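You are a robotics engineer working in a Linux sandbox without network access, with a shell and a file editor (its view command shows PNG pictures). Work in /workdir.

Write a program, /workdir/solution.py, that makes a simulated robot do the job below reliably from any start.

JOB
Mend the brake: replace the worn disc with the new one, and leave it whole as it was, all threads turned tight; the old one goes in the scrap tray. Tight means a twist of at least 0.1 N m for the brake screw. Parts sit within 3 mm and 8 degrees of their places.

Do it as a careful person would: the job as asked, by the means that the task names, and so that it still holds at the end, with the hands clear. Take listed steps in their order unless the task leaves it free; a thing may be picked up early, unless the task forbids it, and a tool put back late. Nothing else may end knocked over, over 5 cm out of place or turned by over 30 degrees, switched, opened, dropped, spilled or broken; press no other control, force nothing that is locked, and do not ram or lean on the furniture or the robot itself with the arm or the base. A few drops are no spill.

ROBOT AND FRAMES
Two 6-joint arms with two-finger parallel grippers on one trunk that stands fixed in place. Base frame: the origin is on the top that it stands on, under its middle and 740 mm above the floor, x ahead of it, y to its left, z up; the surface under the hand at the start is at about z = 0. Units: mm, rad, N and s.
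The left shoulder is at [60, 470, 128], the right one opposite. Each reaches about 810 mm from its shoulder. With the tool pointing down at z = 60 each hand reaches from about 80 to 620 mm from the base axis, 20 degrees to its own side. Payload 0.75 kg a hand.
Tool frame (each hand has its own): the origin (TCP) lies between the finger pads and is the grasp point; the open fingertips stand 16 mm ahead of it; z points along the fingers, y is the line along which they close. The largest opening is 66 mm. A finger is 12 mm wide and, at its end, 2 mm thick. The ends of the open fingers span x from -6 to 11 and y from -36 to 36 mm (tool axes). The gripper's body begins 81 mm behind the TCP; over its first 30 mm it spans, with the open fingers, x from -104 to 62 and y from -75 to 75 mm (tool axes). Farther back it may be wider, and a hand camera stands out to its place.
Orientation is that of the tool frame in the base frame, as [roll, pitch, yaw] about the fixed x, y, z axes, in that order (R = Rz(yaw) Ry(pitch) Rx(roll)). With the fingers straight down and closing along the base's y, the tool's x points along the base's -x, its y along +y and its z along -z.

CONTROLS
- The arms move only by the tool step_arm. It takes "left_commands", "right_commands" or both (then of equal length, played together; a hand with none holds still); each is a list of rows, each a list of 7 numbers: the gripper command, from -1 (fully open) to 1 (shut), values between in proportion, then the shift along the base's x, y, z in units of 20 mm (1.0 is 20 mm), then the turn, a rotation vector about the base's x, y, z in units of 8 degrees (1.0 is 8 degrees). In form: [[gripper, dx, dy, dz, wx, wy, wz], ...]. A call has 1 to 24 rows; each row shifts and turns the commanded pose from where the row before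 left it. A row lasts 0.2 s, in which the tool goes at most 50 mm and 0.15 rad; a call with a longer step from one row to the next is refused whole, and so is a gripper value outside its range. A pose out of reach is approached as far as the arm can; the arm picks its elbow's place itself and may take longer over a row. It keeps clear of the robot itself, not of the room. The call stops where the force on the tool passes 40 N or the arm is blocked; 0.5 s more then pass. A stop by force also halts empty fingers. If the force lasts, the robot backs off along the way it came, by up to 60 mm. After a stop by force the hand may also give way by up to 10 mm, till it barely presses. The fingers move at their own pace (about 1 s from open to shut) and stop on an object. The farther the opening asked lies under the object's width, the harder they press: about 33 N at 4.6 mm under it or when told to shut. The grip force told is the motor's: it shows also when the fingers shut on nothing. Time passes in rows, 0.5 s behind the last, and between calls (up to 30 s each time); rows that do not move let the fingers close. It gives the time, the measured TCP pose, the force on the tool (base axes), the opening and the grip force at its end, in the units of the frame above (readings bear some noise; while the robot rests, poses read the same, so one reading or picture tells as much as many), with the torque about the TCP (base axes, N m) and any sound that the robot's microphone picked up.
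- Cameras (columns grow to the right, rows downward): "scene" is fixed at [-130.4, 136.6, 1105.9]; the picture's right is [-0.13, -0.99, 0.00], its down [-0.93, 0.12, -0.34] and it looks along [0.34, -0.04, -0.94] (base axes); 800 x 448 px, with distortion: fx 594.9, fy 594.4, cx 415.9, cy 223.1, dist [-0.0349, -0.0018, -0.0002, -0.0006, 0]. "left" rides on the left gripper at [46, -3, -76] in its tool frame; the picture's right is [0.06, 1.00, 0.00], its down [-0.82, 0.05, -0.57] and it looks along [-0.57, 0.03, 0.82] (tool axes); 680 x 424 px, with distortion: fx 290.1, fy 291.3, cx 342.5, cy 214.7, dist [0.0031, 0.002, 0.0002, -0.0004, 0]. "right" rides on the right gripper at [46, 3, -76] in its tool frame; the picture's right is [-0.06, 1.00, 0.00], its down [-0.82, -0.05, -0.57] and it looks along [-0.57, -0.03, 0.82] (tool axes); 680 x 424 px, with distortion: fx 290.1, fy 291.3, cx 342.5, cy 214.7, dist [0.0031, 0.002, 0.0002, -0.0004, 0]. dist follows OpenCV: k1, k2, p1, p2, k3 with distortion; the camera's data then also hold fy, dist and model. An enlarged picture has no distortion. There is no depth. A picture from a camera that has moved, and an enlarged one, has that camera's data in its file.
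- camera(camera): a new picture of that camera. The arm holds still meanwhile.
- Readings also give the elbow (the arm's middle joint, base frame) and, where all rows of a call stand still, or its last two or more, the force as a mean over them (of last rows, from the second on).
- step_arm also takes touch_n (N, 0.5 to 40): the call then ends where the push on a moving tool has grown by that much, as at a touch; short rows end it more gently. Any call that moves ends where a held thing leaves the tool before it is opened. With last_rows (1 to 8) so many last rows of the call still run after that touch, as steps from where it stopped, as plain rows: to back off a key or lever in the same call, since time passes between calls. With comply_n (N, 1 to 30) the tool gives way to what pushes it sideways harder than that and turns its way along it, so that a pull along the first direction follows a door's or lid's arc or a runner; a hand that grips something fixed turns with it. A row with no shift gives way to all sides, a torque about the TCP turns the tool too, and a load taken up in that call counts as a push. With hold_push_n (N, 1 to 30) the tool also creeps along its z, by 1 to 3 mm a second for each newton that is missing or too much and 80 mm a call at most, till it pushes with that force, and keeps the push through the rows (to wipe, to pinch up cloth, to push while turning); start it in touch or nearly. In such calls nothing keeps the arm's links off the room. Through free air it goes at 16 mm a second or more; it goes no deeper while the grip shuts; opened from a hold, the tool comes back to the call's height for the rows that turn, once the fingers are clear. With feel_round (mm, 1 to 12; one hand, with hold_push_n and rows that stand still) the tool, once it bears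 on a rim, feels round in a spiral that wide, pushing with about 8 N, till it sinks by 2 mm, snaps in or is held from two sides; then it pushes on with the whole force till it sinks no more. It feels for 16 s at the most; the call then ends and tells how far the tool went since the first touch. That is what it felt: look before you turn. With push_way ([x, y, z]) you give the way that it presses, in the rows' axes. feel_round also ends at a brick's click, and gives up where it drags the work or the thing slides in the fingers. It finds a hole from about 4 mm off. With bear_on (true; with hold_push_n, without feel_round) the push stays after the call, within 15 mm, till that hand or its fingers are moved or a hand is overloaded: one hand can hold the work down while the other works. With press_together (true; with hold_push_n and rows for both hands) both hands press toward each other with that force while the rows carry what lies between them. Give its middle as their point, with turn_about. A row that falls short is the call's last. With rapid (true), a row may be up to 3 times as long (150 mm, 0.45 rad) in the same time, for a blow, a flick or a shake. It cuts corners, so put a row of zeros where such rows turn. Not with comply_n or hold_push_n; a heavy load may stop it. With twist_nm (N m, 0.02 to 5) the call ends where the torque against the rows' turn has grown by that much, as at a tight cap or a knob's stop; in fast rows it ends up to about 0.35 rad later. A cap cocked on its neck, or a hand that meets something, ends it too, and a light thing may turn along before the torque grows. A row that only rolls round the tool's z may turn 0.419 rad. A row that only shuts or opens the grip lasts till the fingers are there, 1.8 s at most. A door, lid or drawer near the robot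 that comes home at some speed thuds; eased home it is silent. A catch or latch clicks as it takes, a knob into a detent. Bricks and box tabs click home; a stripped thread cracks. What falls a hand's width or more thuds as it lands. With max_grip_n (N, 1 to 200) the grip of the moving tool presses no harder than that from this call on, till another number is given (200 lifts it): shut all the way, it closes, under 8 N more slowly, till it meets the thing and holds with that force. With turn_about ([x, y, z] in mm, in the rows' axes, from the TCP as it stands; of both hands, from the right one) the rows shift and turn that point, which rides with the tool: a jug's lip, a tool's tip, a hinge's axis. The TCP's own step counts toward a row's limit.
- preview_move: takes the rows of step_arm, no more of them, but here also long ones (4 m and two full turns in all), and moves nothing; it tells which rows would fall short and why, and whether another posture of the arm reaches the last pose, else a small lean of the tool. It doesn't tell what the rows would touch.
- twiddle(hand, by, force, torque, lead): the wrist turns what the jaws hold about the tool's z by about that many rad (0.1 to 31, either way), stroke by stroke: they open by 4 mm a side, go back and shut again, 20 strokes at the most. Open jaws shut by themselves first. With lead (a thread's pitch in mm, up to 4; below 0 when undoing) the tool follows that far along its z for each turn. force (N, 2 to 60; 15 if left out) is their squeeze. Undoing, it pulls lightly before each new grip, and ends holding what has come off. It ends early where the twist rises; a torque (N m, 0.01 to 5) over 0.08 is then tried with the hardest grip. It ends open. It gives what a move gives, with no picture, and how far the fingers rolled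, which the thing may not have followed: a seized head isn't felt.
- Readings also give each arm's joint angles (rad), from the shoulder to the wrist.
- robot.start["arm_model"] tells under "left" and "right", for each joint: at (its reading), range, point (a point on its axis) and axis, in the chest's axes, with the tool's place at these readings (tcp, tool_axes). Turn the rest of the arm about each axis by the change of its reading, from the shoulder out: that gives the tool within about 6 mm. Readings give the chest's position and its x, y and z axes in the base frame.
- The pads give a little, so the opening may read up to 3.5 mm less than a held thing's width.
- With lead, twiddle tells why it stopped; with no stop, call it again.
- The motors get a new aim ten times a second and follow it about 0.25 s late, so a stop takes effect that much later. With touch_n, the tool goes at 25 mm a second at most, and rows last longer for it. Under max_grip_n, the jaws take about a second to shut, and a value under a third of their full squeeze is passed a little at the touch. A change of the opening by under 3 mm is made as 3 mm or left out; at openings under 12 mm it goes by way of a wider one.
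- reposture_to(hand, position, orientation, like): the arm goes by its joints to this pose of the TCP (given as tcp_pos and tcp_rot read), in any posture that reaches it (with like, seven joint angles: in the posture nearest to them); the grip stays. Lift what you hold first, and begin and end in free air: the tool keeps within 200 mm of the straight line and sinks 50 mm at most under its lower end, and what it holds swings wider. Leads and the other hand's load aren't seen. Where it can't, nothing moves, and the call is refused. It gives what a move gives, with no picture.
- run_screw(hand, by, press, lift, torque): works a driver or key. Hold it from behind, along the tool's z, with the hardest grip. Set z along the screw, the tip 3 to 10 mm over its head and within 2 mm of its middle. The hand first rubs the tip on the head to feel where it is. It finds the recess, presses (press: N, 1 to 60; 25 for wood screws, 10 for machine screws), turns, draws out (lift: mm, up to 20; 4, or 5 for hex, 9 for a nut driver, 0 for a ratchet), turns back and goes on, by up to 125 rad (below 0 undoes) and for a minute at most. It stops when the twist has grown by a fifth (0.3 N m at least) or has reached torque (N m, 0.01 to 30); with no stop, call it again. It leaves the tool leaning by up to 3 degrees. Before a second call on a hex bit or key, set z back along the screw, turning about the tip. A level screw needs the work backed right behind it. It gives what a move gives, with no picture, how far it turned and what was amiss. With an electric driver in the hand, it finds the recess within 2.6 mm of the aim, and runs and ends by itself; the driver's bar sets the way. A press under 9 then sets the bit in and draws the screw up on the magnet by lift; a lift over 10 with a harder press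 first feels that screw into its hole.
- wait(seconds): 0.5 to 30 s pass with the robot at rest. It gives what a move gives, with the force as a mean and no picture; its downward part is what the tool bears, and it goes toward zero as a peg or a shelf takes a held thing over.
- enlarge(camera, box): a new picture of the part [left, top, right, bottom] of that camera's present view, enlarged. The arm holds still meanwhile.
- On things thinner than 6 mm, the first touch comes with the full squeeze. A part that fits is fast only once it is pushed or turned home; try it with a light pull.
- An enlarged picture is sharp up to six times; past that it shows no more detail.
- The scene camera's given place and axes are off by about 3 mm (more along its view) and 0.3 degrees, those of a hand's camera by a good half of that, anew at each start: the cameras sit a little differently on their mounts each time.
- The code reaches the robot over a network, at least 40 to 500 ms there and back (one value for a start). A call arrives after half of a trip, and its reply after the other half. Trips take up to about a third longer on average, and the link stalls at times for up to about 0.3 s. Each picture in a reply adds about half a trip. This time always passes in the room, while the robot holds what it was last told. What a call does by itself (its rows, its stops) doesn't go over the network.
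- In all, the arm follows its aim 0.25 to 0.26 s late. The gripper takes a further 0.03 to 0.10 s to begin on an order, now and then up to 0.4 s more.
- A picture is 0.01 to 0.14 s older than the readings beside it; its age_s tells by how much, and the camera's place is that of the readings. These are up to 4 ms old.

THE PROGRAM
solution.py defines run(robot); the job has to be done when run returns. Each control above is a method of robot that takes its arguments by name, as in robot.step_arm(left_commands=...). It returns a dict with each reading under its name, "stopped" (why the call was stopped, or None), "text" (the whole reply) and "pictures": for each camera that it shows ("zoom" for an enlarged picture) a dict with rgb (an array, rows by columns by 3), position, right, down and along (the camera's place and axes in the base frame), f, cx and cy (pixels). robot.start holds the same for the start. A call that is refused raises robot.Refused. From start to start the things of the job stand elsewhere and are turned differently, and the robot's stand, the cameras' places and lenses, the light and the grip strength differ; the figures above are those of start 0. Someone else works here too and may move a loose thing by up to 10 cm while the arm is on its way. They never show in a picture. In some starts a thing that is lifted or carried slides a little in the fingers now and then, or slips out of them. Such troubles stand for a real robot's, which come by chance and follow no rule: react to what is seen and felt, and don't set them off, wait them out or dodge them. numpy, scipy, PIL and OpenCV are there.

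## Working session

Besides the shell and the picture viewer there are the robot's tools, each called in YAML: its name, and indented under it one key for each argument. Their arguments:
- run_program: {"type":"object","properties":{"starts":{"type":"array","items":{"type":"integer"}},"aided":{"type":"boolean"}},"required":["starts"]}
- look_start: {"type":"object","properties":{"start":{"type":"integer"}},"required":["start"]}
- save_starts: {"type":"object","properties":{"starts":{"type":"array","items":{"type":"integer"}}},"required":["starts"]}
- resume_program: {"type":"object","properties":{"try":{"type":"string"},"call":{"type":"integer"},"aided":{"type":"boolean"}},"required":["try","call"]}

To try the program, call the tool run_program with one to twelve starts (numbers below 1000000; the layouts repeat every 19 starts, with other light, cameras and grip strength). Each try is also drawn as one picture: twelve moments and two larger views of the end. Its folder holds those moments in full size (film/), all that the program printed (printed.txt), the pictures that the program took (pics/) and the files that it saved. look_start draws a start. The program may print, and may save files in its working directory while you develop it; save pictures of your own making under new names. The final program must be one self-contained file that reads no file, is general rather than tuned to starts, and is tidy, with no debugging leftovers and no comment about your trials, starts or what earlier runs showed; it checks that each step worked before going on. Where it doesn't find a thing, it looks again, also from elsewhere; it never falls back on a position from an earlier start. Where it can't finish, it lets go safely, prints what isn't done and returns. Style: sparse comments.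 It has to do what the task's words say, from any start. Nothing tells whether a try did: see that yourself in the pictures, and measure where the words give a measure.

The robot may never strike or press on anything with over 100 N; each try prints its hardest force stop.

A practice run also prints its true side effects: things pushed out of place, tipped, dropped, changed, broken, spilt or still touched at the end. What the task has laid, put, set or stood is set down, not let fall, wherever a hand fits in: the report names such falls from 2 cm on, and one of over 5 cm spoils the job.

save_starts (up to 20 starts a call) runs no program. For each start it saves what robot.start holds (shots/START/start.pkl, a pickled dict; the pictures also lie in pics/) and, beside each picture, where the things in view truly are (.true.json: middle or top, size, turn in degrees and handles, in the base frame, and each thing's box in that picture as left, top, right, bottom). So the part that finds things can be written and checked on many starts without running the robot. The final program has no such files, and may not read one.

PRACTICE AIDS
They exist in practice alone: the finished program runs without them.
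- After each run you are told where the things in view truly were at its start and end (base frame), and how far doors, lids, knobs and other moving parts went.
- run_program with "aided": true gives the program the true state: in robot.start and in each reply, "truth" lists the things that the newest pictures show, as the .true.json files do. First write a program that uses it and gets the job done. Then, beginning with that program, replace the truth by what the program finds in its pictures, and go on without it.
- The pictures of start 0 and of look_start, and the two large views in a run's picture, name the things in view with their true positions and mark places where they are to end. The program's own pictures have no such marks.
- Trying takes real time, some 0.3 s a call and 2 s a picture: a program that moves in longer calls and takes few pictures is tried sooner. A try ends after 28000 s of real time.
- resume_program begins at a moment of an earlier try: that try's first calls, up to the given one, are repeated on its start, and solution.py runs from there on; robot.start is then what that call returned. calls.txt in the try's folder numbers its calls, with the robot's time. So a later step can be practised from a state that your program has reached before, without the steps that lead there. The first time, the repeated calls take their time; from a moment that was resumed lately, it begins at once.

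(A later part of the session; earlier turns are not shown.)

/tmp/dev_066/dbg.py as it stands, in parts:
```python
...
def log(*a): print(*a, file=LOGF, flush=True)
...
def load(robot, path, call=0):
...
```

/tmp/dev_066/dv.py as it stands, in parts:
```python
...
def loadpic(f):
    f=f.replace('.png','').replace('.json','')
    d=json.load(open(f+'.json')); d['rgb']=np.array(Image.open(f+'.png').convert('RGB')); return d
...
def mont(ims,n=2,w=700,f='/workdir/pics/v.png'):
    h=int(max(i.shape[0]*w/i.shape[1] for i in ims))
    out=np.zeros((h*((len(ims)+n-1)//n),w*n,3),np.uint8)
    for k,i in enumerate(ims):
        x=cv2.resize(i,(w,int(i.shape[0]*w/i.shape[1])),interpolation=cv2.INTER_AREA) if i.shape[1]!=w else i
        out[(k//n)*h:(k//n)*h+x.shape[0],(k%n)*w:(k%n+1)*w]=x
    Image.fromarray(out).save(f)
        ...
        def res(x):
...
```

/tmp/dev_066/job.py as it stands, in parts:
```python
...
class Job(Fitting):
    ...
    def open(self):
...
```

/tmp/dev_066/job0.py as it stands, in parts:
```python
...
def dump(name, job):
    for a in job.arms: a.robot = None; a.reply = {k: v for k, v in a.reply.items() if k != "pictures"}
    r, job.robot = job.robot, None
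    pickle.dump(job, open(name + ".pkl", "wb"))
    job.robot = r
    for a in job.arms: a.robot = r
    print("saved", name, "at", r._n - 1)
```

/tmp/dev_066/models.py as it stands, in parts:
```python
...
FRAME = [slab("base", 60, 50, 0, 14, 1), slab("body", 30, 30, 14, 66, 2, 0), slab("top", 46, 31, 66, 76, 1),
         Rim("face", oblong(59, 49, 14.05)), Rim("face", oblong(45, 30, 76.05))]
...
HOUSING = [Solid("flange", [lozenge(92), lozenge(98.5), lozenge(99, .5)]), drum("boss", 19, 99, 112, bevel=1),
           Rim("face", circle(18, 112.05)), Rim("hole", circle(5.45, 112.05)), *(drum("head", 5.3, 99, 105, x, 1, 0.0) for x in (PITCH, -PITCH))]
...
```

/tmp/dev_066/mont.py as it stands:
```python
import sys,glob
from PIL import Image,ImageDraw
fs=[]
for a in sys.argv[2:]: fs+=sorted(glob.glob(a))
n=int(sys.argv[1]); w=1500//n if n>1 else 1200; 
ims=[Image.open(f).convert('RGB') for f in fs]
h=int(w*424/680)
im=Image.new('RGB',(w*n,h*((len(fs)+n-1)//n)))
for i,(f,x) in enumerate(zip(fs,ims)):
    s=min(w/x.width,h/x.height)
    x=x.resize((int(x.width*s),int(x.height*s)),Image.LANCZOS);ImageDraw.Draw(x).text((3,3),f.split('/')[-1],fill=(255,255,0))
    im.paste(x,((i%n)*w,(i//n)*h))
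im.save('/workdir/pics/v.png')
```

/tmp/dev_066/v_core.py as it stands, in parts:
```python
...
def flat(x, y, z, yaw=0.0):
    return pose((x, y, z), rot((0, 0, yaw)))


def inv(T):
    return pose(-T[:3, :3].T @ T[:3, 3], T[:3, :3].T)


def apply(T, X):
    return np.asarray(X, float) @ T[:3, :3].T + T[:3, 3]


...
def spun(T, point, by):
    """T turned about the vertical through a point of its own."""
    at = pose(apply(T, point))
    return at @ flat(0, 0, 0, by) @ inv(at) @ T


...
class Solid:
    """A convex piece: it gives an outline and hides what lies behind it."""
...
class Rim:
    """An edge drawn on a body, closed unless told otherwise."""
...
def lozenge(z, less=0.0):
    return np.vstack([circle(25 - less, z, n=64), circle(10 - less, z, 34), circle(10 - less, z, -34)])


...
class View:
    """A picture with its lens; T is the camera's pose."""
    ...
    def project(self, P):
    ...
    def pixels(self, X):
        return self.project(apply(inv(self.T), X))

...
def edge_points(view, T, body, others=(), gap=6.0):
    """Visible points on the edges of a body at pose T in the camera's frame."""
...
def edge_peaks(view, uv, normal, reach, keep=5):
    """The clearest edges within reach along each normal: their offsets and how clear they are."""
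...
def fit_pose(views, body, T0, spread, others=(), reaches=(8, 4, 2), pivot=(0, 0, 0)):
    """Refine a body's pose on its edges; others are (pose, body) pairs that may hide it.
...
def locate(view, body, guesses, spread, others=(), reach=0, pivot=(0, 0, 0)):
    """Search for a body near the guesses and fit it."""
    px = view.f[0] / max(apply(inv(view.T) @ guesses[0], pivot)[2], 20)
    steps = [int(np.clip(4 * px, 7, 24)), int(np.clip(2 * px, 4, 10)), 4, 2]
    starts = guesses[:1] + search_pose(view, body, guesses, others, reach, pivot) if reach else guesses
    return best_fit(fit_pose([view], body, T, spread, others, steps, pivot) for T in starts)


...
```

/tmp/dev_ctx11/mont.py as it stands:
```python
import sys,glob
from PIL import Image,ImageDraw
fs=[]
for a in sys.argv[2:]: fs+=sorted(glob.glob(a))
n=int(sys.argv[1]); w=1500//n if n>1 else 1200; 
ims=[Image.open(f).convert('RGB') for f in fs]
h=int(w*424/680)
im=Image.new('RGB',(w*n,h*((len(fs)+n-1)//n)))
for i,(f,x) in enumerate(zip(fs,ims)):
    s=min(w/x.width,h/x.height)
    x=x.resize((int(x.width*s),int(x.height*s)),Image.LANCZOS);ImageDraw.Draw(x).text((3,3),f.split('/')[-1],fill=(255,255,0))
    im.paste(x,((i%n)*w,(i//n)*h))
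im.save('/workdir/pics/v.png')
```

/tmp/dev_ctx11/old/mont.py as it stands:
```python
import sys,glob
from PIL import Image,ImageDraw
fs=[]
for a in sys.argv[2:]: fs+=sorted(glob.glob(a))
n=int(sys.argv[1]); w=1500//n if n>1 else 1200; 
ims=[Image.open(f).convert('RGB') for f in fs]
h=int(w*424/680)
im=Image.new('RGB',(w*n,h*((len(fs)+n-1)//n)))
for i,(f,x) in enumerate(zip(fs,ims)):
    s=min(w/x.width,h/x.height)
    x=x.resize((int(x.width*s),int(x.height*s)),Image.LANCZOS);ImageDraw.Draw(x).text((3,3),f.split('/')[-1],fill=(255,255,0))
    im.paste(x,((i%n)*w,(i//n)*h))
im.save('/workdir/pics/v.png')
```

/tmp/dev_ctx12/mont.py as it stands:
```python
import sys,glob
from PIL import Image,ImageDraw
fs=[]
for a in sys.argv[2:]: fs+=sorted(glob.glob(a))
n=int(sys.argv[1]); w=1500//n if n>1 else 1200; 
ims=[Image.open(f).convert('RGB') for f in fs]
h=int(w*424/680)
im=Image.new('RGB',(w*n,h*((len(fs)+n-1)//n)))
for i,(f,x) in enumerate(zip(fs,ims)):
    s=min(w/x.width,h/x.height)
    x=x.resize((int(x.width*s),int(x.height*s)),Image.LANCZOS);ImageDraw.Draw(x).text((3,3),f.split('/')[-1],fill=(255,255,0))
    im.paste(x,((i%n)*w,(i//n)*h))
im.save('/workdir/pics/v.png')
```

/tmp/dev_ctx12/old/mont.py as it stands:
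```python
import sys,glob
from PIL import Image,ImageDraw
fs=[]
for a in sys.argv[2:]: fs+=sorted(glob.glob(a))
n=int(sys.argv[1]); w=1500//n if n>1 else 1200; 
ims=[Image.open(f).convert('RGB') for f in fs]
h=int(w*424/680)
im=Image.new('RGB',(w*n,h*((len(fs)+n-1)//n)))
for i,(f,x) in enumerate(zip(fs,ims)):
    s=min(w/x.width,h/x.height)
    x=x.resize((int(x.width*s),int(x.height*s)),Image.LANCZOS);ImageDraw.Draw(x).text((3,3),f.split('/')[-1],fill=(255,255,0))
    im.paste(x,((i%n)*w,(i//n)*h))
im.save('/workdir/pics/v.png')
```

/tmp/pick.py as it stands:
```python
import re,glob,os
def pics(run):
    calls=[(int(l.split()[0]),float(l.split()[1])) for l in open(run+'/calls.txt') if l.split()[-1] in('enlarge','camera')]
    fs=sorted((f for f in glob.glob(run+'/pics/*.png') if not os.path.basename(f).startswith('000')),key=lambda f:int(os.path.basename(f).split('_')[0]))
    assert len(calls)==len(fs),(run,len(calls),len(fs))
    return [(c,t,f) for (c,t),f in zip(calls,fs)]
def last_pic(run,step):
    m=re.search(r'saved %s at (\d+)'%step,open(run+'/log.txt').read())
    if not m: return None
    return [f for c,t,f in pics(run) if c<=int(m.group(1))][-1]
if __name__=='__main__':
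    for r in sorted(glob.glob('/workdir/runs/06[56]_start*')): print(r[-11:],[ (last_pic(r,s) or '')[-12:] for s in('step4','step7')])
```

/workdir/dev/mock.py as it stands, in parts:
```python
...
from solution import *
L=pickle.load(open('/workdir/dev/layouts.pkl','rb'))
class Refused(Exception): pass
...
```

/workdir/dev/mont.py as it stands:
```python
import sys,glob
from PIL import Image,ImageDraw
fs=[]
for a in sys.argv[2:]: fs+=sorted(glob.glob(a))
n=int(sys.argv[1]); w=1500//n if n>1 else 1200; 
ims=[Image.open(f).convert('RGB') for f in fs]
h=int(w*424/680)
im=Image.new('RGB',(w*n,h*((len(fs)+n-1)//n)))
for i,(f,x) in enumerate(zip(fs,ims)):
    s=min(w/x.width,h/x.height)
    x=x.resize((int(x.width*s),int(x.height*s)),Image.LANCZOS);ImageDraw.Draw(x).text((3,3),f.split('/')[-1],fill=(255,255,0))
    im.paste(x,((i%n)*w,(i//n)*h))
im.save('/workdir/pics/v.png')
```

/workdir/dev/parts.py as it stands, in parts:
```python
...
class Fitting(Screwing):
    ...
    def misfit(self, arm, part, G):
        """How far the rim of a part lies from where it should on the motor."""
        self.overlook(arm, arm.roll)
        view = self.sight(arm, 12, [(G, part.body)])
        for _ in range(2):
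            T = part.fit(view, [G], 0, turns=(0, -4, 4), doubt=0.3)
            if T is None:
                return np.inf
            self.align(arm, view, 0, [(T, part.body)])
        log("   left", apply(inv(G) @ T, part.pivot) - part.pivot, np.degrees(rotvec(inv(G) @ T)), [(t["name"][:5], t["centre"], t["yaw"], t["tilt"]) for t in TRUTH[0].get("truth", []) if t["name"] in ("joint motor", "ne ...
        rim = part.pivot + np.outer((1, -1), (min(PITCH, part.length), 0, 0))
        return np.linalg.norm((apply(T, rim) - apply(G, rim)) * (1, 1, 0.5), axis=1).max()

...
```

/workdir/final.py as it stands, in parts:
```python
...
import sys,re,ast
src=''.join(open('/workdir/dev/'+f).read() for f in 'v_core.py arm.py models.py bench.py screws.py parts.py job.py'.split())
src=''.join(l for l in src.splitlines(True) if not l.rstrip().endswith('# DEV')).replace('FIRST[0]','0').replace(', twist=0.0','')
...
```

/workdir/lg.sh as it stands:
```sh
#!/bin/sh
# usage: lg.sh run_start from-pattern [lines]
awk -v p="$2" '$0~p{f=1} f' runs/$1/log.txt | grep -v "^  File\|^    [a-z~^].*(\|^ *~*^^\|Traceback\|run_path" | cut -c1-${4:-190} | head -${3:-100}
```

View /workdir/pics/v.png

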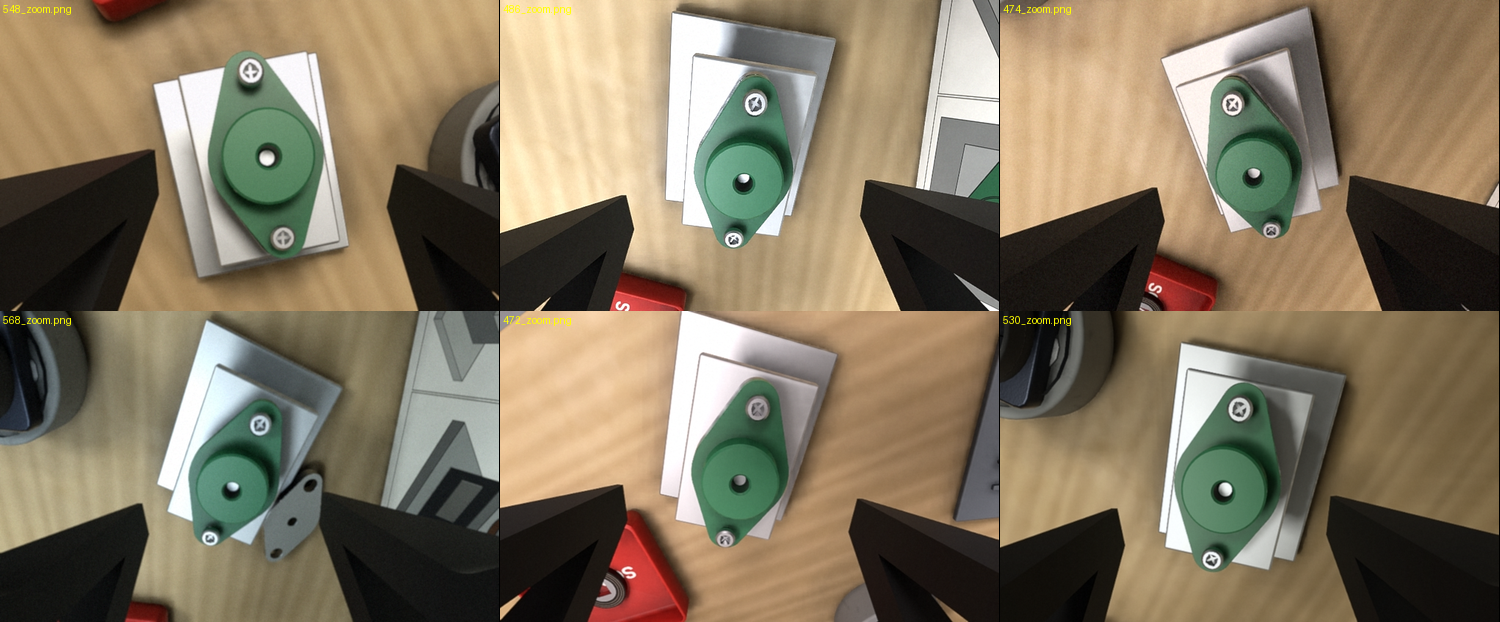

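```bash
cd /workdir; for r in 066_start72 066_start67 066_start71 066_start63 065_start41 065_start52; do echo "== $r"; grep -A9 "^pick" runs/$r/log.txt | grep -v "^  File\|^    [a-z~^].*(\|^ *~*^^\|Traceback\|run_path\|unsettled" | cut -c1-150 | grep -v "driver 0.*\] roll.* w \(66\|3[0-9]\|4[0-9]\|5[0-9]\)" | head -14; done; python dev/mont.py 3 runs/066_start72/film/0[5-9]* runs/066_start72/pics/04[0-9]_right.png; ls runs/066_start72/film runs/066_start72/pics | grep png | tr '\n' ' '
```

```text
== 066_start72
pick right [  0. -27.] 32.730047501302266 6.640626871755358 8.227810748491695
  gripping [0.08 0.98 1.36] [ 1.38 -0.15 -0.45] [-0.1 -2.   0.6]
  deeper [-0.91 -1.38 -1.85] [-0.5   0.24 -0.05] [ 1.4  5.  -1.8] 27.0 q1 1.307
  driver 0.95 130 1 [-114.13    0.49   13.46    0.36   -0.16   12.44] roll 5 w 25.4 96.5
TROUBLE undoing the screws the driver slipped out of the hand 99.3
== 066_start67
pick right [ 15. -48.] 31.28427587261303 1.604228642853278 4.378638676604457
  gripping [-1.38 -0.7  -1.66] [0.31 0.57 0.18] [ 6.9 -6.3 12.5]
  deeper [-1.29 -2.47 -1.76] [-0.44  0.19  0.15] [2.9 0.7 8.9] 25.8 q1 1.330
  driver 0.84 107 1 [-108.37    1.39   48.8     1.6     0.13   16.93] roll 3 w 24.6 59.0
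  driver 0.85 106 1 [-108.06    1.36   49.96    1.63    0.05   17.15] roll -0 w 24.6 68.7
== 066_start71
pick right [  0. -36.] 32.06107373853764 4.489538467963921 6.509716754174599
  gripping [-0.31 -0.33  0.15] [ 0.2   0.19 -0.42] [-0.7 -0.7  1.2]
  deeper [ 0.11 -0.86 -0.37] [-0.12  0.24 -0.01] [1.2 2.5 1.6] 27.1 q1 1.310
  driver 0.93 124 1 [-115.17   -0.22   11.38   -0.67   -0.24   11.89] roll 0 w 25.7 63.8
  driver 0.95 128 1 [-115.28   -0.21   12.17   -0.78   -0.21   12.23] roll -1 w 25.7 72.9
== 066_start63
pick right [  0. -10.] 34.131759111665346 10.0 10.0
  gripping [ 0.19  0.01 -0.05] [ 1.   -0.1   0.19] [ 0.  -1.3  1.5]
  driver 0.97 135 1 [-115.86   -0.86    5.66   -1.4    -0.17    8.46] roll 1 w 26.0 45.3
  driver 0.96 134 1 [-116.29   -0.86    5.35   -1.85   -0.15    8.97] roll 2 w 26.0 52.7
--
pick right [  0. -10.] 34.131759111665346 10.0 10.0
  driver 0.94 99 1 [-111.54   -5.12   82.5     2.92   -4.59   79.5 ] roll 6 w 65.5 650.0
  gripping [0.07 0.04 1.33] [ 1.11 -0.83 -0.2 ] [-0.5  0.6  1.4]
  driver 0.94 132 1 [-115.56    0.22    3.12   -1.09   -0.15    5.49] roll 4 w 26.0 660.2
  driver 0.96 131 1 [-116.24    0.05    2.23   -1.81   -0.06    6.25] roll 0 w 26.0 667.7
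== 065_start41
pick right [  0. -44.] 31.526708147705016 3.3414915088814436
  driver 0.92 98 1 [-118.36    4.56   85.15   -3.86    4.46   86.13] roll 1 w 65.9 40.0
  gripping [-3.1  -0.85 -2.24] [0.85 0.1  0.13] [ 7.2 -6.8 21.6]
  driver 0.87 118 1 [-114.96   -1.07   13.97   -0.48    0.14   15.86] roll 6 w 24.6 51.0
  driver 0.87 115 1 [-115.09   -1.31   21.5    -0.65    0.05   17.96] roll -2 w 24.6 59.7
--
pick right [  0. -44.] 31.526708147705016 3.3414915088814436
  driver 0.92 98 1 [-116.02    1.03   88.32   -1.56    1.5    85.25] roll 2 w 65.9 678.9
  gripping [-3.83 -1.39 -3.41] [ 0.87 -0.43 -0.19] [ 8.9 -6.6 26.1]
TROUBLE tightening the screws the driver was missed 685.6
--
pick right [  0. -44.] 31.526708147705016 3.3414915088814436
  driver 0.92 98 1 [-117.85    3.92   84.54   -3.36    4.18   86.05] roll 0 w 65.6 705.6
  gripping [-3.16 -1.56 -3.07] [ 0.32 -0.6   0.02] [ 9.9 -4.7 23.9]
== 065_start52
pick right [  0. -40.] 31.786061951567305 4.208054873806381
  gripping [-0.89 -0.54 -0.71] [ 0.58 -0.44 -0.24] [ 1.6 -2.2  9.1]
  driver 0.92 125 1 [-116.27    0.09   11.65   -1.79   -0.15   13.9 ] roll 2 w 25.9 54.9
  driver 0.95 130 1 [-116.42   -0.16   12.19   -1.94   -0.17   14.23] roll 1 w 25.9 64.0
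00_0s.png 01_19s.png 02_36s.png 03_58s.png 04_90s.png 05_109s.png 06_130s.png 07_161s.png 08_187s.png 09_220s.png 10_256s.png 11_287s.png 000_left.png 000_right.png 000_scene.png 003_scene.png 004_zoom.png 008_zoom.png 015_zoom.png 019_scene.png 020_zoom.png 021_scene.png 022_zoom.png 023_zoom.png 024_zoom.png 025_zoom.png 030_left.png 040_right.png 041_zoom.png 045_right.png 046_right.png 050_right.png 062_right.png 071_scene.png 072_zoom.png 073_scene.png 074_zoom.png 079_left.png 088_right.png 096_left.png 102_right.png 103_zoom.png 109_scene.png 110_zoom.png 111_scene.png 112_zoom.png 117_left.png 126_right.png 127_zoom.png 134_scene.png 135_zoom.png 136_scene.png 137_zoom.png 141_left.png 150_right.png 151_zoom.png 
```

View /workdir/pics/v.png

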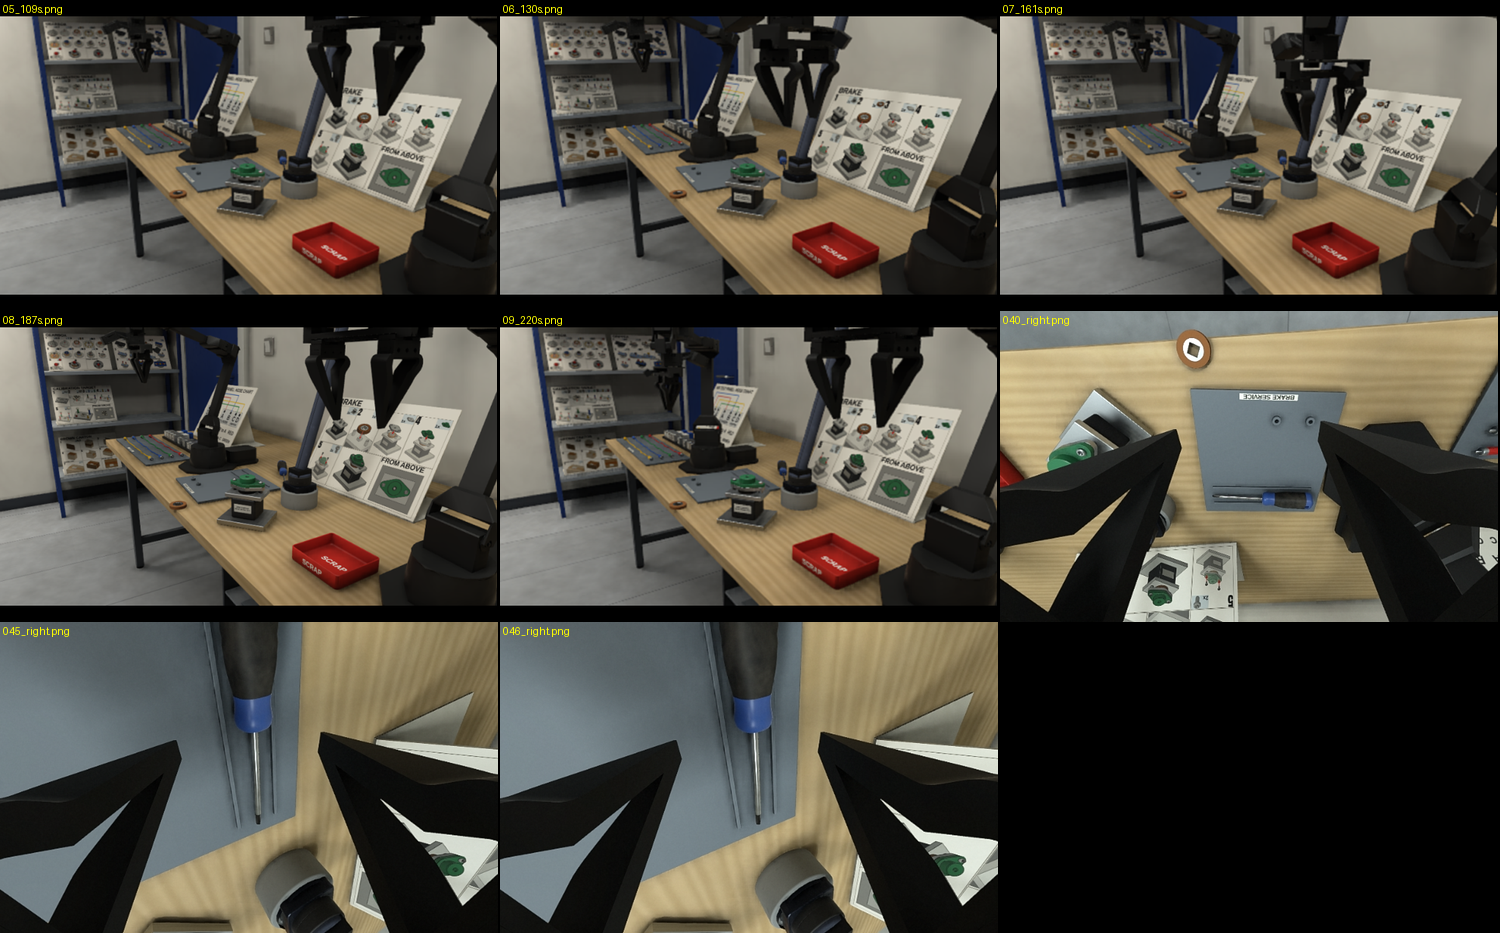

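```bash
cd /workdir; ./lg.sh 065_start52 "saved step6" 200 150 | grep -v "  fit motor\|lower\|unsettled\|fit cover" | tail -42; awk '$2>=940 && $2<=960' runs/065_start52/moves.txt | sed -E 's/c-q .*bias \[[^]]*\]//'; ./lg.sh 066_start71 "saved step6" 120 150 | grep -v "  fit motor\|fit cover" | head -50
```

```text
  fit housing 0.91 191 [145.6   33.77  96.64] [-0.58 -0.17  0.64] [-0.04 -0.28 -1.34]
   left [-0.08  0.6   0.64] [-0.04 -0.28 -1.34] [('joint', [143.0, 27.0, 52.0], 100.0, 0), ('new d', [143.0, 27.0, 80.0], -80.0, 0), ('press', [143.0,
plan housing 1.18 left lean 24 cam [-0.29 -0.87  0.41] [146.18  33.94  96.  ]
plan housing 1.18 left lean 24 cam [-0.29 -0.87  0.41] [146.18  33.94  96.  ]
take housing [-0.94 -1.24  1.14] [-0.81  0.6   0.03] [-0.1  1.4  1.2] 828.5
   gripped 37.6 [-0.77 -1.36  1.23] [-0.84  0.5   0.13] [-0.09  1.69  2.25]
   lifted [-0.15 -1.54 -4.73] [-0.51 -0.02  0.07] [ 1.3 -6.2 -8.3]
  fit housing 0.52 99 [146.02  35.12 132.61] [-0.21 -1.65 -0.06] [ 0.82 -0.88  1.79]
  fit housing 0.91 172 [145.56  32.66 131.69] [-0.67 -4.11 -0.98] [ 5.74 16.93 -1.92]
  fit housing 0.91 182 [196.3  -10.77 135.9 ] [ 0.01  0.09 -0.09] [ 0.27 -0.09 -0.09]
  fit housing 0.97 254 [153.82  37.27 119.5 ] [-0.01  0.01  0.14] [ 0.01 -0.02 -0.01]
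  fit housing 0.94 245 [153.41  35.19 110.28] [ 0.   -0.01 -0.02] [ 0.03 -0.04 -0.02]
hover [ -6.65  -1.03 -13.73] [ 0.9   0.1  -0.85] 860.8 [ 22.85 -21.96  -9.32   0.85   2.39   0.66]
  fit housing 0.95 247 [152.69  35.27 108.17] [-0.    0.02  0.02] [-0.01 -0.08 -0.04]
   sunk [ -6.35  -1.3  -12.23] [ 0.54 -0.06 -0.84] [0.1 1.5 3.5]
  fit housing 0.96 251 [151.82  35.99 113.46] [-0.03  0.01 -0.02] [-0.01 -0.04 -0.  ]
  fit housing 0.95 247 [152.54  34.98 111.28] [ 0.  0. -0.] [-0.01  0.01  0.  ]
hover [ -5.29  -1.01 -15.11] [ 1.08  0.02 -0.84] 885.7 [ 24.46 -21.41 -11.42   0.64   1.02  -0.8 ]
  fit housing 0.93 243 [151.32  34.94 108.24] [-0.   -0.01  0.01] [ 0.01 -0.01 -0.03]
   sunk [ -5.26  -1.27 -12.25] [ 0.69 -0.18 -0.69] [-1.6  4.4  0.5]
  fit housing 0.95 248 [151.28  36.82 114.19] [ 0.02 -0.    0.  ] [ 0.01 -0.03  0.01]
  fit housing 0.95 247 [151.21  33.22 110.83] [-0.01 -0.01 -0.  ] [ 0.    0.02 -0.01]
hover [ -4.74  -1.02 -14.8 ] [ 1.18 -0.15 -0.68] 910.4 [ 24.87 -20.72 -11.54   0.34   1.31   0.46]
  fit housing 0.96 250 [150.93  35.75 108.23] [-0.    0.02  0.01] [-0.04 -0.06 -0.01]
   sunk [ -4.57  -1.66 -12.26] [ 0.57 -0.29 -0.52] [-0.8  2.7  3.3]
  fit housing 0.94 245 [150.32  36.29 113.42] [ 0.02 -0.01  0.  ] [ 0.04 -0.02 -0.04]
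  fit housing 0.95 248 [151.05  34.28 111.17] [-0.04  0.01 -0.03] [ 0.03 -0.01  0.  ]
hover [ -4.75  -0.72 -15.26] [ 1.16 -0.24 -0.64] 935.3 [ 24.97 -20.62 -11.5    0.62  -2.17   1.24]
  fit housing 0.95 247 [151.01  33.54 108.12] [0.03 0.02 0.02] [-0.08 -0.09 -0.03]
   sunk [ -5.     0.46 -12.19] [ 0.8  -0.3  -0.61] [-1.8  5.3  1.8]
TROUBLE putting the cover back the housing does not go on 942.7
   down [ -7.3    0.67 -11.43] [0.1 4.6 8.8]
  fit housing 0.32 62 [149.85  29.85 109.81] [-3.65 -3.43  2.38] [-0.22  1.95 -0.8 ]
  fit housing 0.27 73 [299.98  99.96  17.66] [ 7.18  1.52 13.66] [  4.2   -2.15 159.43]
  fit housing 0.42 104 [275.99  85.7   14.73] [-1.36 -4.15 10.73] [-0.3   0.34 -1.34]
  fit housing 0.44 77 [-267.85  164.38    8.24] [-24.66  -4.03   4.24] [0.42 3.07 3.89]
  fit housing 0.87 157 [-388.23  -49.4    14.17] [-19.76  -8.38  10.17] [ 1.37 16.22 36.16]
plan housing inf
plan housing inf
TROUBLE putting the cover back the housing can't be put aside 980.1
  fit housing 0.27 65 [290.63  95.93  17.22] [-2.16 -2.45 13.22] [ -1.11 -18.36 168.49]
  fit housing 0.90 160 [-378.33  -46.14   17.16] [-12.27  -5.09  13.16] [-0.45 13.72 34.31]
l 940.2  F [-1.8  5.3  1.8] tip [152.24  38.05 116.8 ] w 37.5
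l 942.7  F [ 0.7 -5.5 -3. ] tip [152.17  38.03 123.08] w 37.5
l 944.2  F [ 1.3 -6.2 -1.1] tip [153.15  39.81 145.71] w 37.5
l 945.4  F [-0.6  0.2 -0.5] tip [154.09  38.8  132.16] w 37.5
l 946.4  F [ 0.8 -0.9  0.7] tip [153.99  39.34 118.35] w 37.5
l 947.4  F [-0.1  1.9  3.2] tip [154.06  39.69 117.07] w 37.5
l 948.4  F [ 0.7 -1.2 -1.4] tip [153.95  39.69 117.17] w 37.5
l 950.0  F [-1.1  5.9  5.2] tip [154.17  39.14 117.06] w 37.5
l 951.6  F [-1.5  3.7  6. ] tip [154.03  38.95 116.96] w 37.5
l 953.4  F [-0.9  8.7  6.5] tip [154.46  38.07 116.38] w 37.5
l 955.2  F [0.1 4.6 8.8] tip [154.69  37.66 116.18] w 37.4
l 956.4  F [0.51 0.71 4.16] tip [155.4   37.21 110.98] w 50.4
l 958.3  F [ 0.1  1.5 -4.2] tip [152.93  41.15 150.53] w 50.4
saved step6 at 424 t 773.0
plan cover 1.56 right lean 32 cam [-0.36  0.76  0.53] [143.29  19.98  88.  ]
plan cover 1.56 right lean 32 cam [-0.36  0.76  0.53] [143.29  19.98  88.  ]
       unsettled [ 0.02  0.59 -1.79] [-0.1   0.29 -0.08]
take cover [-0.63 -0.18 -0.27] [ 0.56  0.02 -0.43] [ 0.6 -0.9  0.9] 791.8
   gripped 49.2 [0.55 0.19 0.6 ] [ 0.74 -0.46 -0.33] [-0.8  -1.2   1.67]
   lifted [0. 0. 0.] [0. 0. 0.] [-0.8  -1.2   1.67]
hover [ -0.28  -0.25 -22.88] [-0.23 -0.97 -0.47] 817.9 [  2.97 -27.91 -13.83   4.53   0.3    8.75]
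       lower [ 0.27 -0.31 -2.68] [-1.9 -5.5 -1.6] L 497 step 4.5 borne 0.7
       lower [ 0.18 -0.74  1.26] [-0.4 -1.3 -1.6] L 497 step 4.5 borne 0.7
   sunk [  0.31  -0.47 -15.22] [ 0.47 -1.47 -0.28] [-0.4 -1.3 -1.6]
hover [ -0.05  -0.47 -11.43] [-0.12 -0.67 -0.4 ] 831.2 [  1.62 -27.65 -12.17   2.66   2.87   4.24]
       lower [ 0.37  0.69 -2.77] [-0.6 -1.8 -2.3] L 499 step 4.5 borne -0.0
       lower [-0.14 -0.02 -0.6 ] [-0.4 -0.9  1. ] L 499 step 4.5 borne 3.3
       lower [0.07 0.47 0.21] [-1.4 -4.6 -0.8] L 499 step 4.5 borne 1.5
   sunk [ 0.25  0.3  -4.49] [ 0.68 -1.1  -0.66] [-1.4 -4.6 -0.8]
       lower [ 0.25  0.23 -5.12] [-2.5 -5.   0.5] L 498 step 4.5 borne 2.8
       lower [ 0.04 -0.19 -4.54] [-0.8 -5.3  6.7] L 498 step 8.0 borne 9.0
   seated [ 0.04 -0.19 -3.54] [ 0.79 -1.37 -0.78] [-0.8 -5.3  6.7]
TROUBLE putting the cover back the cover does not reach its seat 840.8
plan cover 1.70 right lean 28 cam [-0.28  0.87  0.41] [135.18  10.69  88.  ]
plan cover 1.70 right lean 28 cam [-0.28  0.87  0.41] [135.18  10.69  88.  ]
TROUBLE putting the cover back the cover is not where it was 1039.1
plan cover inf
plan cover inf
TROUBLE putting the cover back the cover can't be put aside 1049.2
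plan cover inf
plan cover inf
TROUBLE putting the cover back the cover can't be put aside 1164.4
```

```bash
cd /workdir; cat > /tmp/side.py <<'E'
import sys,os,re,glob,pickle; os.chdir('/tmp'); sys.path[:0]=['/tmp','/workdir','/workdir/dev']; sys.dont_write_bytecode=True
from pick import *; from dv import *; import solution as S; from solution import *
L=pickle.load(open('/workdir/dev/layouts.pkl','rb'))
out=[]
for r in sorted(glob.glob('/workdir/runs/06[56]_start*')):
    k=int(r.split('start')[1]); ps=pics(r); ts=[float(l.split()[-1]) for l in open(r+'/log.txt') if l.startswith('RISE')]
    m=L[k%19]['joint motor']; M=flat(*m['centre'][:2],0,np.radians(m['yaw']))
    for t in (ts if k==62 else ts[:1]):
        f=min((p for p in ps if 'zoom' in p[2]),key=lambda p:abs(p[1]-t))[2]
        v=View(loadpic(f)); T,s,c=locate(v,FRAME+HOUSING,[spun(M,(0,0,90),a) for a in np.radians([0,-4,4,-8,8])],(8,8,8,3,3,4),(),45,(0,0,90))
        print(k,t,f[-12:],'%.2f'%s,c,flush=True); out.append((k,t,f,T))
pickle.dump(out,open('/tmp/side.pkl','wb'))
ims=[]
for k,t,f,T in out:
    v=View(loadpic(f)); uv=v.pixels(apply(T,(0,0,90)))[0].astype(int); a,b=np.clip(uv-(150,110),0,(v.w-300,v.h-220))
    im=np.ascontiguousarray(v.rgb[b:b+220,a:a+300]); cv2.putText(im,'%d %.0f'%(k,t),(3,14),0,.5,(255,255,0),1); ims.append(im)
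mont(ims,6,250)
E
python /tmp/side.py
```

```text
38 182.0 140_zoom.png 0.84 643
39 225.6 159_zoom.png 0.75 544
41 171.6 132_zoom.png 0.73 498
42 249.2 161_zoom.png 0.78 535
43 181.5 131_zoom.png 0.80 626
45 182.7 136_zoom.png 0.83 478
46 186.4 136_zoom.png 0.72 437
48 295.9 226_zoom.png 0.81 476
52 188.1 134_zoom.png 0.85 581
54 196.3 142_zoom.png 0.78 500
55 166.8 139_zoom.png 0.83 450
56 200.0 147_zoom.png 0.78 448
57 186.7 145_zoom.png 0.78 591
58 190.7 132_zoom.png 0.81 555
59 176.1 127_zoom.png 0.82 456
61 193.3 135_zoom.png 0.79 534
62 183.3 133_zoom.png 0.74 526
62 312.3 220_zoom.png 0.76 598
62 1069.4 743_zoom.png 0.69 537
62 1072.8 746_zoom.png 0.70 546
62 1253.3 878_zoom.png 0.71 556
62 1256.7 881_zoom.png 0.65 516
62 1304.9 909_zoom.png 0.69 531
62 1336.6 926_zoom.png 0.69 536
63 163.2 134_zoom.png 0.78 560
64 198.1 143_zoom.png 0.89 518
67 195.5 143_zoom.png 0.83 514
71 214.3 142_zoom.png 0.75 603
73 197.3 139_zoom.png 0.79 511
75 186.2 138_zoom.png 0.81 493
```

View /workdir/pics/v.png

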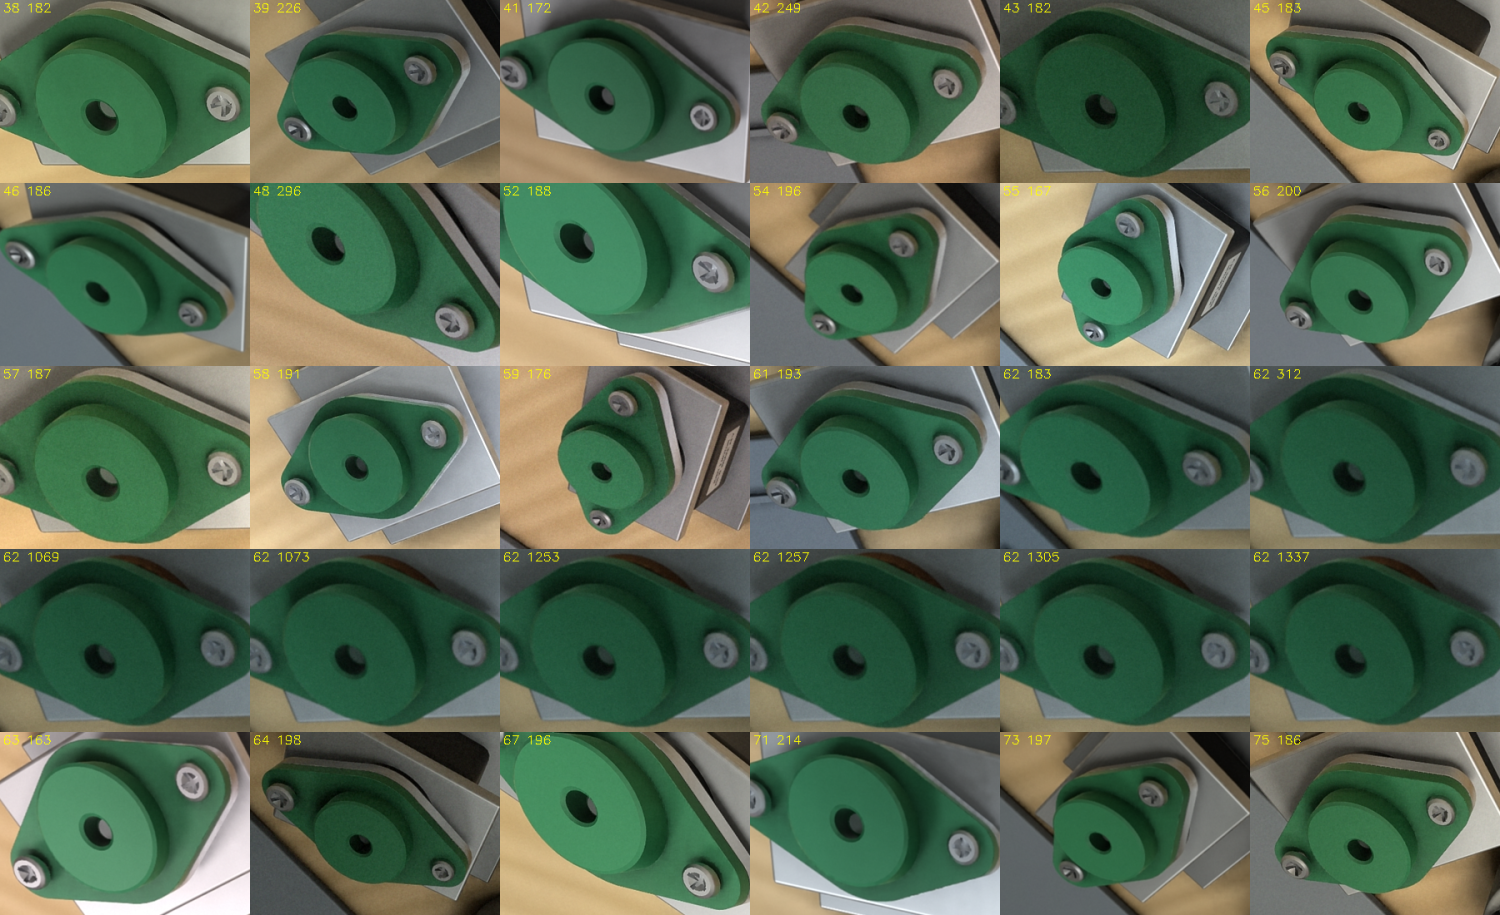

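```bash
cd /workdir; cat > /tmp/side2.py <<'E'
import sys,os,re,glob,pickle; os.chdir('/tmp'); sys.path[:0]=['/tmp','/workdir','/workdir/dev']; sys.dont_write_bytecode=True
from dv import *; import solution as S; from solution import *
SEAM=[Rim("foot", lozenge(84,-0.0)[ConvexHull(lozenge(84)[:,:2]).vertices])]
for k,t,f,T in pickle.load(open('/tmp/side.pkl','rb')):
    v=View(loadpic(f)); T=fit_pose([v],HOUSING,T,(2,2,2,2,2,2),(),(4,2),(0,0,96))[0]
    C=inv(v.T)@T; res=[]
    for z in (88,86,85,84,83,82,80):
        body=[Solid("plate",[lozenge(z),lozenge(92)])]
        X,uv,n,o=edge_points(v,C,body,[(C,HOUSING)],3); keep=X[:,2]<z+.1
        band=np.abs(((v.project(apply(C,X+(0,0,8)))-uv)*n).sum(1)); keep&=band>0.5*band.max()
        off,clear=edge_peaks(v,uv[keep],n[keep],4)
        w=0.06*band[keep][:,None]+.5
        res.append((clear*(np.abs(off)<w)).max(1).mean())
    print(k,t,keep.sum(),'band %.0f'%band.max(),np.array(res))
E
python /tmp/side2.py
```

```text
38 182.0 74 band 12 [0.06 0.04 0.04 0.83 0.83 0.22 0.09]
39 225.6 37 band 12 [0.04 0.03 0.26 0.74 0.66 0.04 0.12]
41 171.6 61 band 7 [0.   0.   0.   0.29 0.74 0.73 0.01]
42 249.2 64 band 11 [0.03 0.01 0.   0.76 0.77 0.1  0.15]
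43 181.5 72 band 9 [0.06 0.02 0.01 0.62 0.69 0.05 0.18]
45 182.7 85 band 10 [0.09 0.02 0.05 0.82 0.74 0.16 0.35]
46 186.4 64 band 12 [0.01 0.   0.   0.55 0.8  0.   0.54]
48 295.9 57 band 14 [0.02 0.01 0.   0.85 0.79 0.12 0.3 ]
52 188.1 56 band 14 [0.01 0.03 0.02 0.74 0.65 0.01 0.14]
54 196.3 43 band 11 [0.04 0.02 0.03 0.55 0.66 0.11 0.18]
55 166.8 47 band 10 [0.08 0.04 0.08 0.84 0.5  0.21 0.44]
56 200.0 58 band 11 [0.05 0.01 0.01 0.79 0.8  0.11 0.15]
57 186.7 73 band 12 [0.02 0.03 0.02 0.79 0.8  0.13 0.11]
58 190.7 50 band 6 [0.   0.01 0.5  0.71 0.7  0.34 0.02]
59 176.1 49 band 10 [0.11 0.06 0.06 0.82 0.74 0.25 0.42]
61 193.3 65 band 11 [0.02 0.01 0.   0.77 0.77 0.09 0.16]
62 183.3 74 band 14 [0.   0.01 0.   0.28 0.71 0.04 0.28]
62 312.3 72 band 10 [0.02 0.01 0.   0.27 0.67 0.09 0.09]
62 1069.4 73 band 10 [0.11 0.08 0.1  0.12 0.18 0.18 0.07]
62 1072.8 73 band 10 [0.09 0.1  0.13 0.14 0.19 0.2  0.08]
62 1253.3 72 band 10 [0.12 0.07 0.07 0.14 0.18 0.24 0.11]
62 1256.7 72 band 11 [0.07 0.09 0.11 0.1  0.16 0.19 0.12]
62 1304.9 72 band 10 [0.09 0.11 0.12 0.13 0.18 0.23 0.1 ]
62 1336.6 72 band 10 [0.11 0.08 0.12 0.12 0.18 0.19 0.09]
63 163.2 60 band 8 [0.01 0.01 0.04 0.44 0.56 0.15 0.04]
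64 198.1 88 band 10 [0.07 0.02 0.03 0.79 0.75 0.1  0.41]
67 195.5 66 band 13 [0.02 0.   0.01 0.85 0.74 0.13 0.35]
71 214.3 65 band 6 [0.   0.   0.01 0.63 0.72 0.64 0.  ]
73 197.3 43 band 11 [0.08 0.01 0.07 0.59 0.63 0.15 0.13]
75 186.2 60 band 12 [0.05 0.03 0.   0.8  0.8  0.2  0.17]
```

```bash
cd /workdir; ./lg.sh 066_start75 "saved step3" 24 150 | tail -14; grep -h "^   down" runs/066_*/log.txt; grep -B6 "TROUBLE" runs/066_start59/log.txt | grep -v "^  File" | cut -c1-170 | head -12; ls runs/066_start59/*.png
```

```text
       lower [-0.29  0.57 -2.24] [ 0.6 -1.2 -6.3] L 434 step 4.5 borne -0.7
   lifted [ -0.29   0.57 -11.24] [ 1.24 -0.   -0.13] [ 0.6 -1.2 -6.3]
  fit cover 1.00 250 [112.18  27.25 127.18] [ 0.42 -0.3   0.07] [0.47 0.03 0.23]
       lower [ -0.77   2.02 -38.37] [ 3.1  4.3 16. ] L 167 step 3.0 borne 13.9
       lower [ -0.52   2.21 -37.76] [ 3.1  2.6 19.9] L 167 step 3.0 borne 17.8
   down [ -0.52   2.21 -12.76] [ 3.1  2.6 19.9]
  fit cover 0.93 182 [125.68 290.8   15.51] [-0.89 -0.97 -5.25] [-1.21  0.71 -2.17]
plan worn disc 1.00 left lean 28 cam [-0.59 -0.66  0.47] [112.74  26.34  80.  ]
  fit motor 0.85 341 [109.08  26.24  88.99] [-3.67 -0.1  -1.01] [ 0.91  0.23 -1.05]
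disc shows 227.0 255.0
plan plate 2.31 left lean 32 cam [-0.42 -0.74  0.53] [112.74  26.34  88.  ]
plan plate 4.80 left lean 24 cam [-0.33 -0.85  0.41] [282.  36.   8.]
plan plate 4.80 left lean 24 cam [-0.33 -0.85  0.41] [282.  36.   8.]
  fit motor 0.56 315 [113.02  26.92  89.02] [ 0.27  0.58 -0.98] [-0.25 -0.23  0.1 ]
   down [ 3.31 -2.15 -5.  ] [-0.8  1.5  9.4]
   down [ 5.85 -2.78  2.1 ] [-1.9  7.3  8.1]
   down [2.46 4.32 0.09] [ 0.4 -6.1 15.7]
   down [ 3.13 -1.22 -6.32] [-0.7  4.3 12.9]
   down [1.38 2.9  0.47] [-1.2 -5.2  6.3]
   down [2.5  6.41 6.49] [-1.9 -2.8 17.5]
   down [2.   4.31 2.05] [ 0.3 -5.7  8.2]
   down [4.48 6.44 0.94] [-1.5 -5.6 18.5]
   down [ 2.02 -3.43  3.73] [-3.5  5.3 12. ]
   down [-0.07 -6.11 -0.94] [-1.4 -0.9 10.4]
   down [1.88 2.13 0.83] [-1.5 -4.1 13.3]
   down [3.76 6.92 0.4 ] [ 0.3 -8.1 22. ]
   down [ 2.25 -1.08 -5.66] [-4.4 10.1 11.2]
   down [ 3.6  -6.06  0.95] [0.3 3.7 9. ]
   down [ 2.38 -1.16 -7.37] [-2.5  6.7  9.3]
   down [  8.18 -11.21   3.36] [-4.1  0.3 17.6]
   down [ 2.75 -6.38  0.22] [ 0.6  3.3 17.1]
   down [ 1.54 -0.02 -8.42] [-2.3 -7.2  7.8]
   down [ 2.91 -5.56 -0.32] [-1.6  4.8 26.4]
   down [ 4.33 -1.36 -6.64] [ 3.1  1.3 10.3]
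   down [2.16 4.59 0.87] [-2.9 -7.6 10.1]
   down [3.08 5.37 0.44] [-2.2 -7.3 19.7]
   down [ 0.99 -2.65 -5.15] [-1.3  3.4 11.3]
   down [ -0.52   2.21 -12.76] [ 3.1  2.6 19.9]
  gripping [0.88 0.9  1.63] [ 0.48 -0.45  0.77] [-0.6  0.7  1.5]
  driver 0.99 138 1 [-115.91    0.76    5.4    -1.44   -0.12    7.78] roll -0 w 25.8 358.4
  laid [-1.76  3.83  1.8 ] [ 0.35 -0.07 -0.04] [ 0.2 -0.6  1.5]
  driver 0.94 117 1 [-116.69   -0.3    47.     -2.22    0.55   49.88] roll 9 w 35.5 387.6
saved step3 at 223 t 393.6
plan cover 0.00 right lean 0 cam [ 0.57 -0.82  0.  ] [183.66 -56.74  88.  ]
TROUBLE taking the cover off the cover can't be put aside 403.5
runs/066_start59/edge177.png
runs/066_start59/edge185.png
runs/066_start59/film.png
```

```bash
cd /workdir; python dev/mont.py 2 runs/066_start59/edge177.png runs/066_start59/edge185.png
```

```text
(no output)
```

View /workdir/pics/v.png

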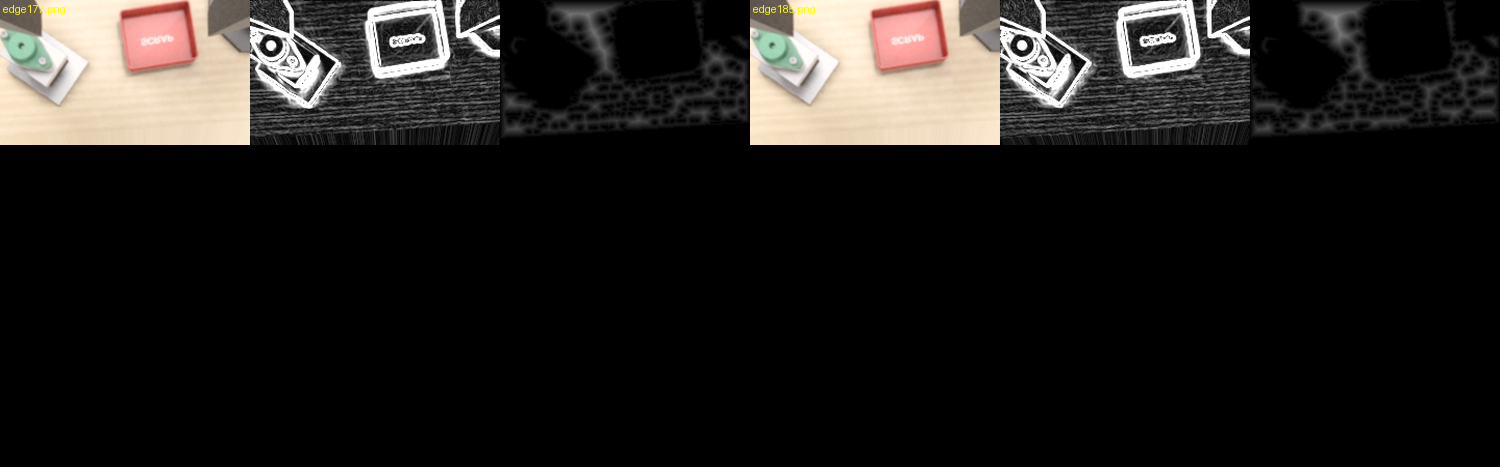

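```bash
cd /workdir; cat > /tmp/bare.py <<'E'
import sys,glob; sys.path.insert(0,'/workdir/dev')
from dv import *
ims=[]
for f in sorted(glob.glob('/workdir/runs/06[56]_start*/edge*.png')):
    im=cv2.imread(f)[...,::-1]; w=im.shape[1]//3; tone=im[:,:w].astype(np.float32)
    t=cv2.GaussianBlur(tone,(0,0),0.8)
    edge=np.hypot(*(cv2.Sobel(t,cv2.CV_32F,k,1-k)/8 for k in (0,1))).max(2)
    th=max(3,3*np.median(edge)); out=im[:,:w].copy(); out[edge>th]=(0,0,255)
    cv2.putText(out,f.split('start')[1][:2]+' %.1f'%np.median(edge),(3,14),0,.5,(0,0,0),2); ims.append(out)
print(len(ims)); mont(ims,6,240)
E
python /tmp/bare.py
```

```text
48
```

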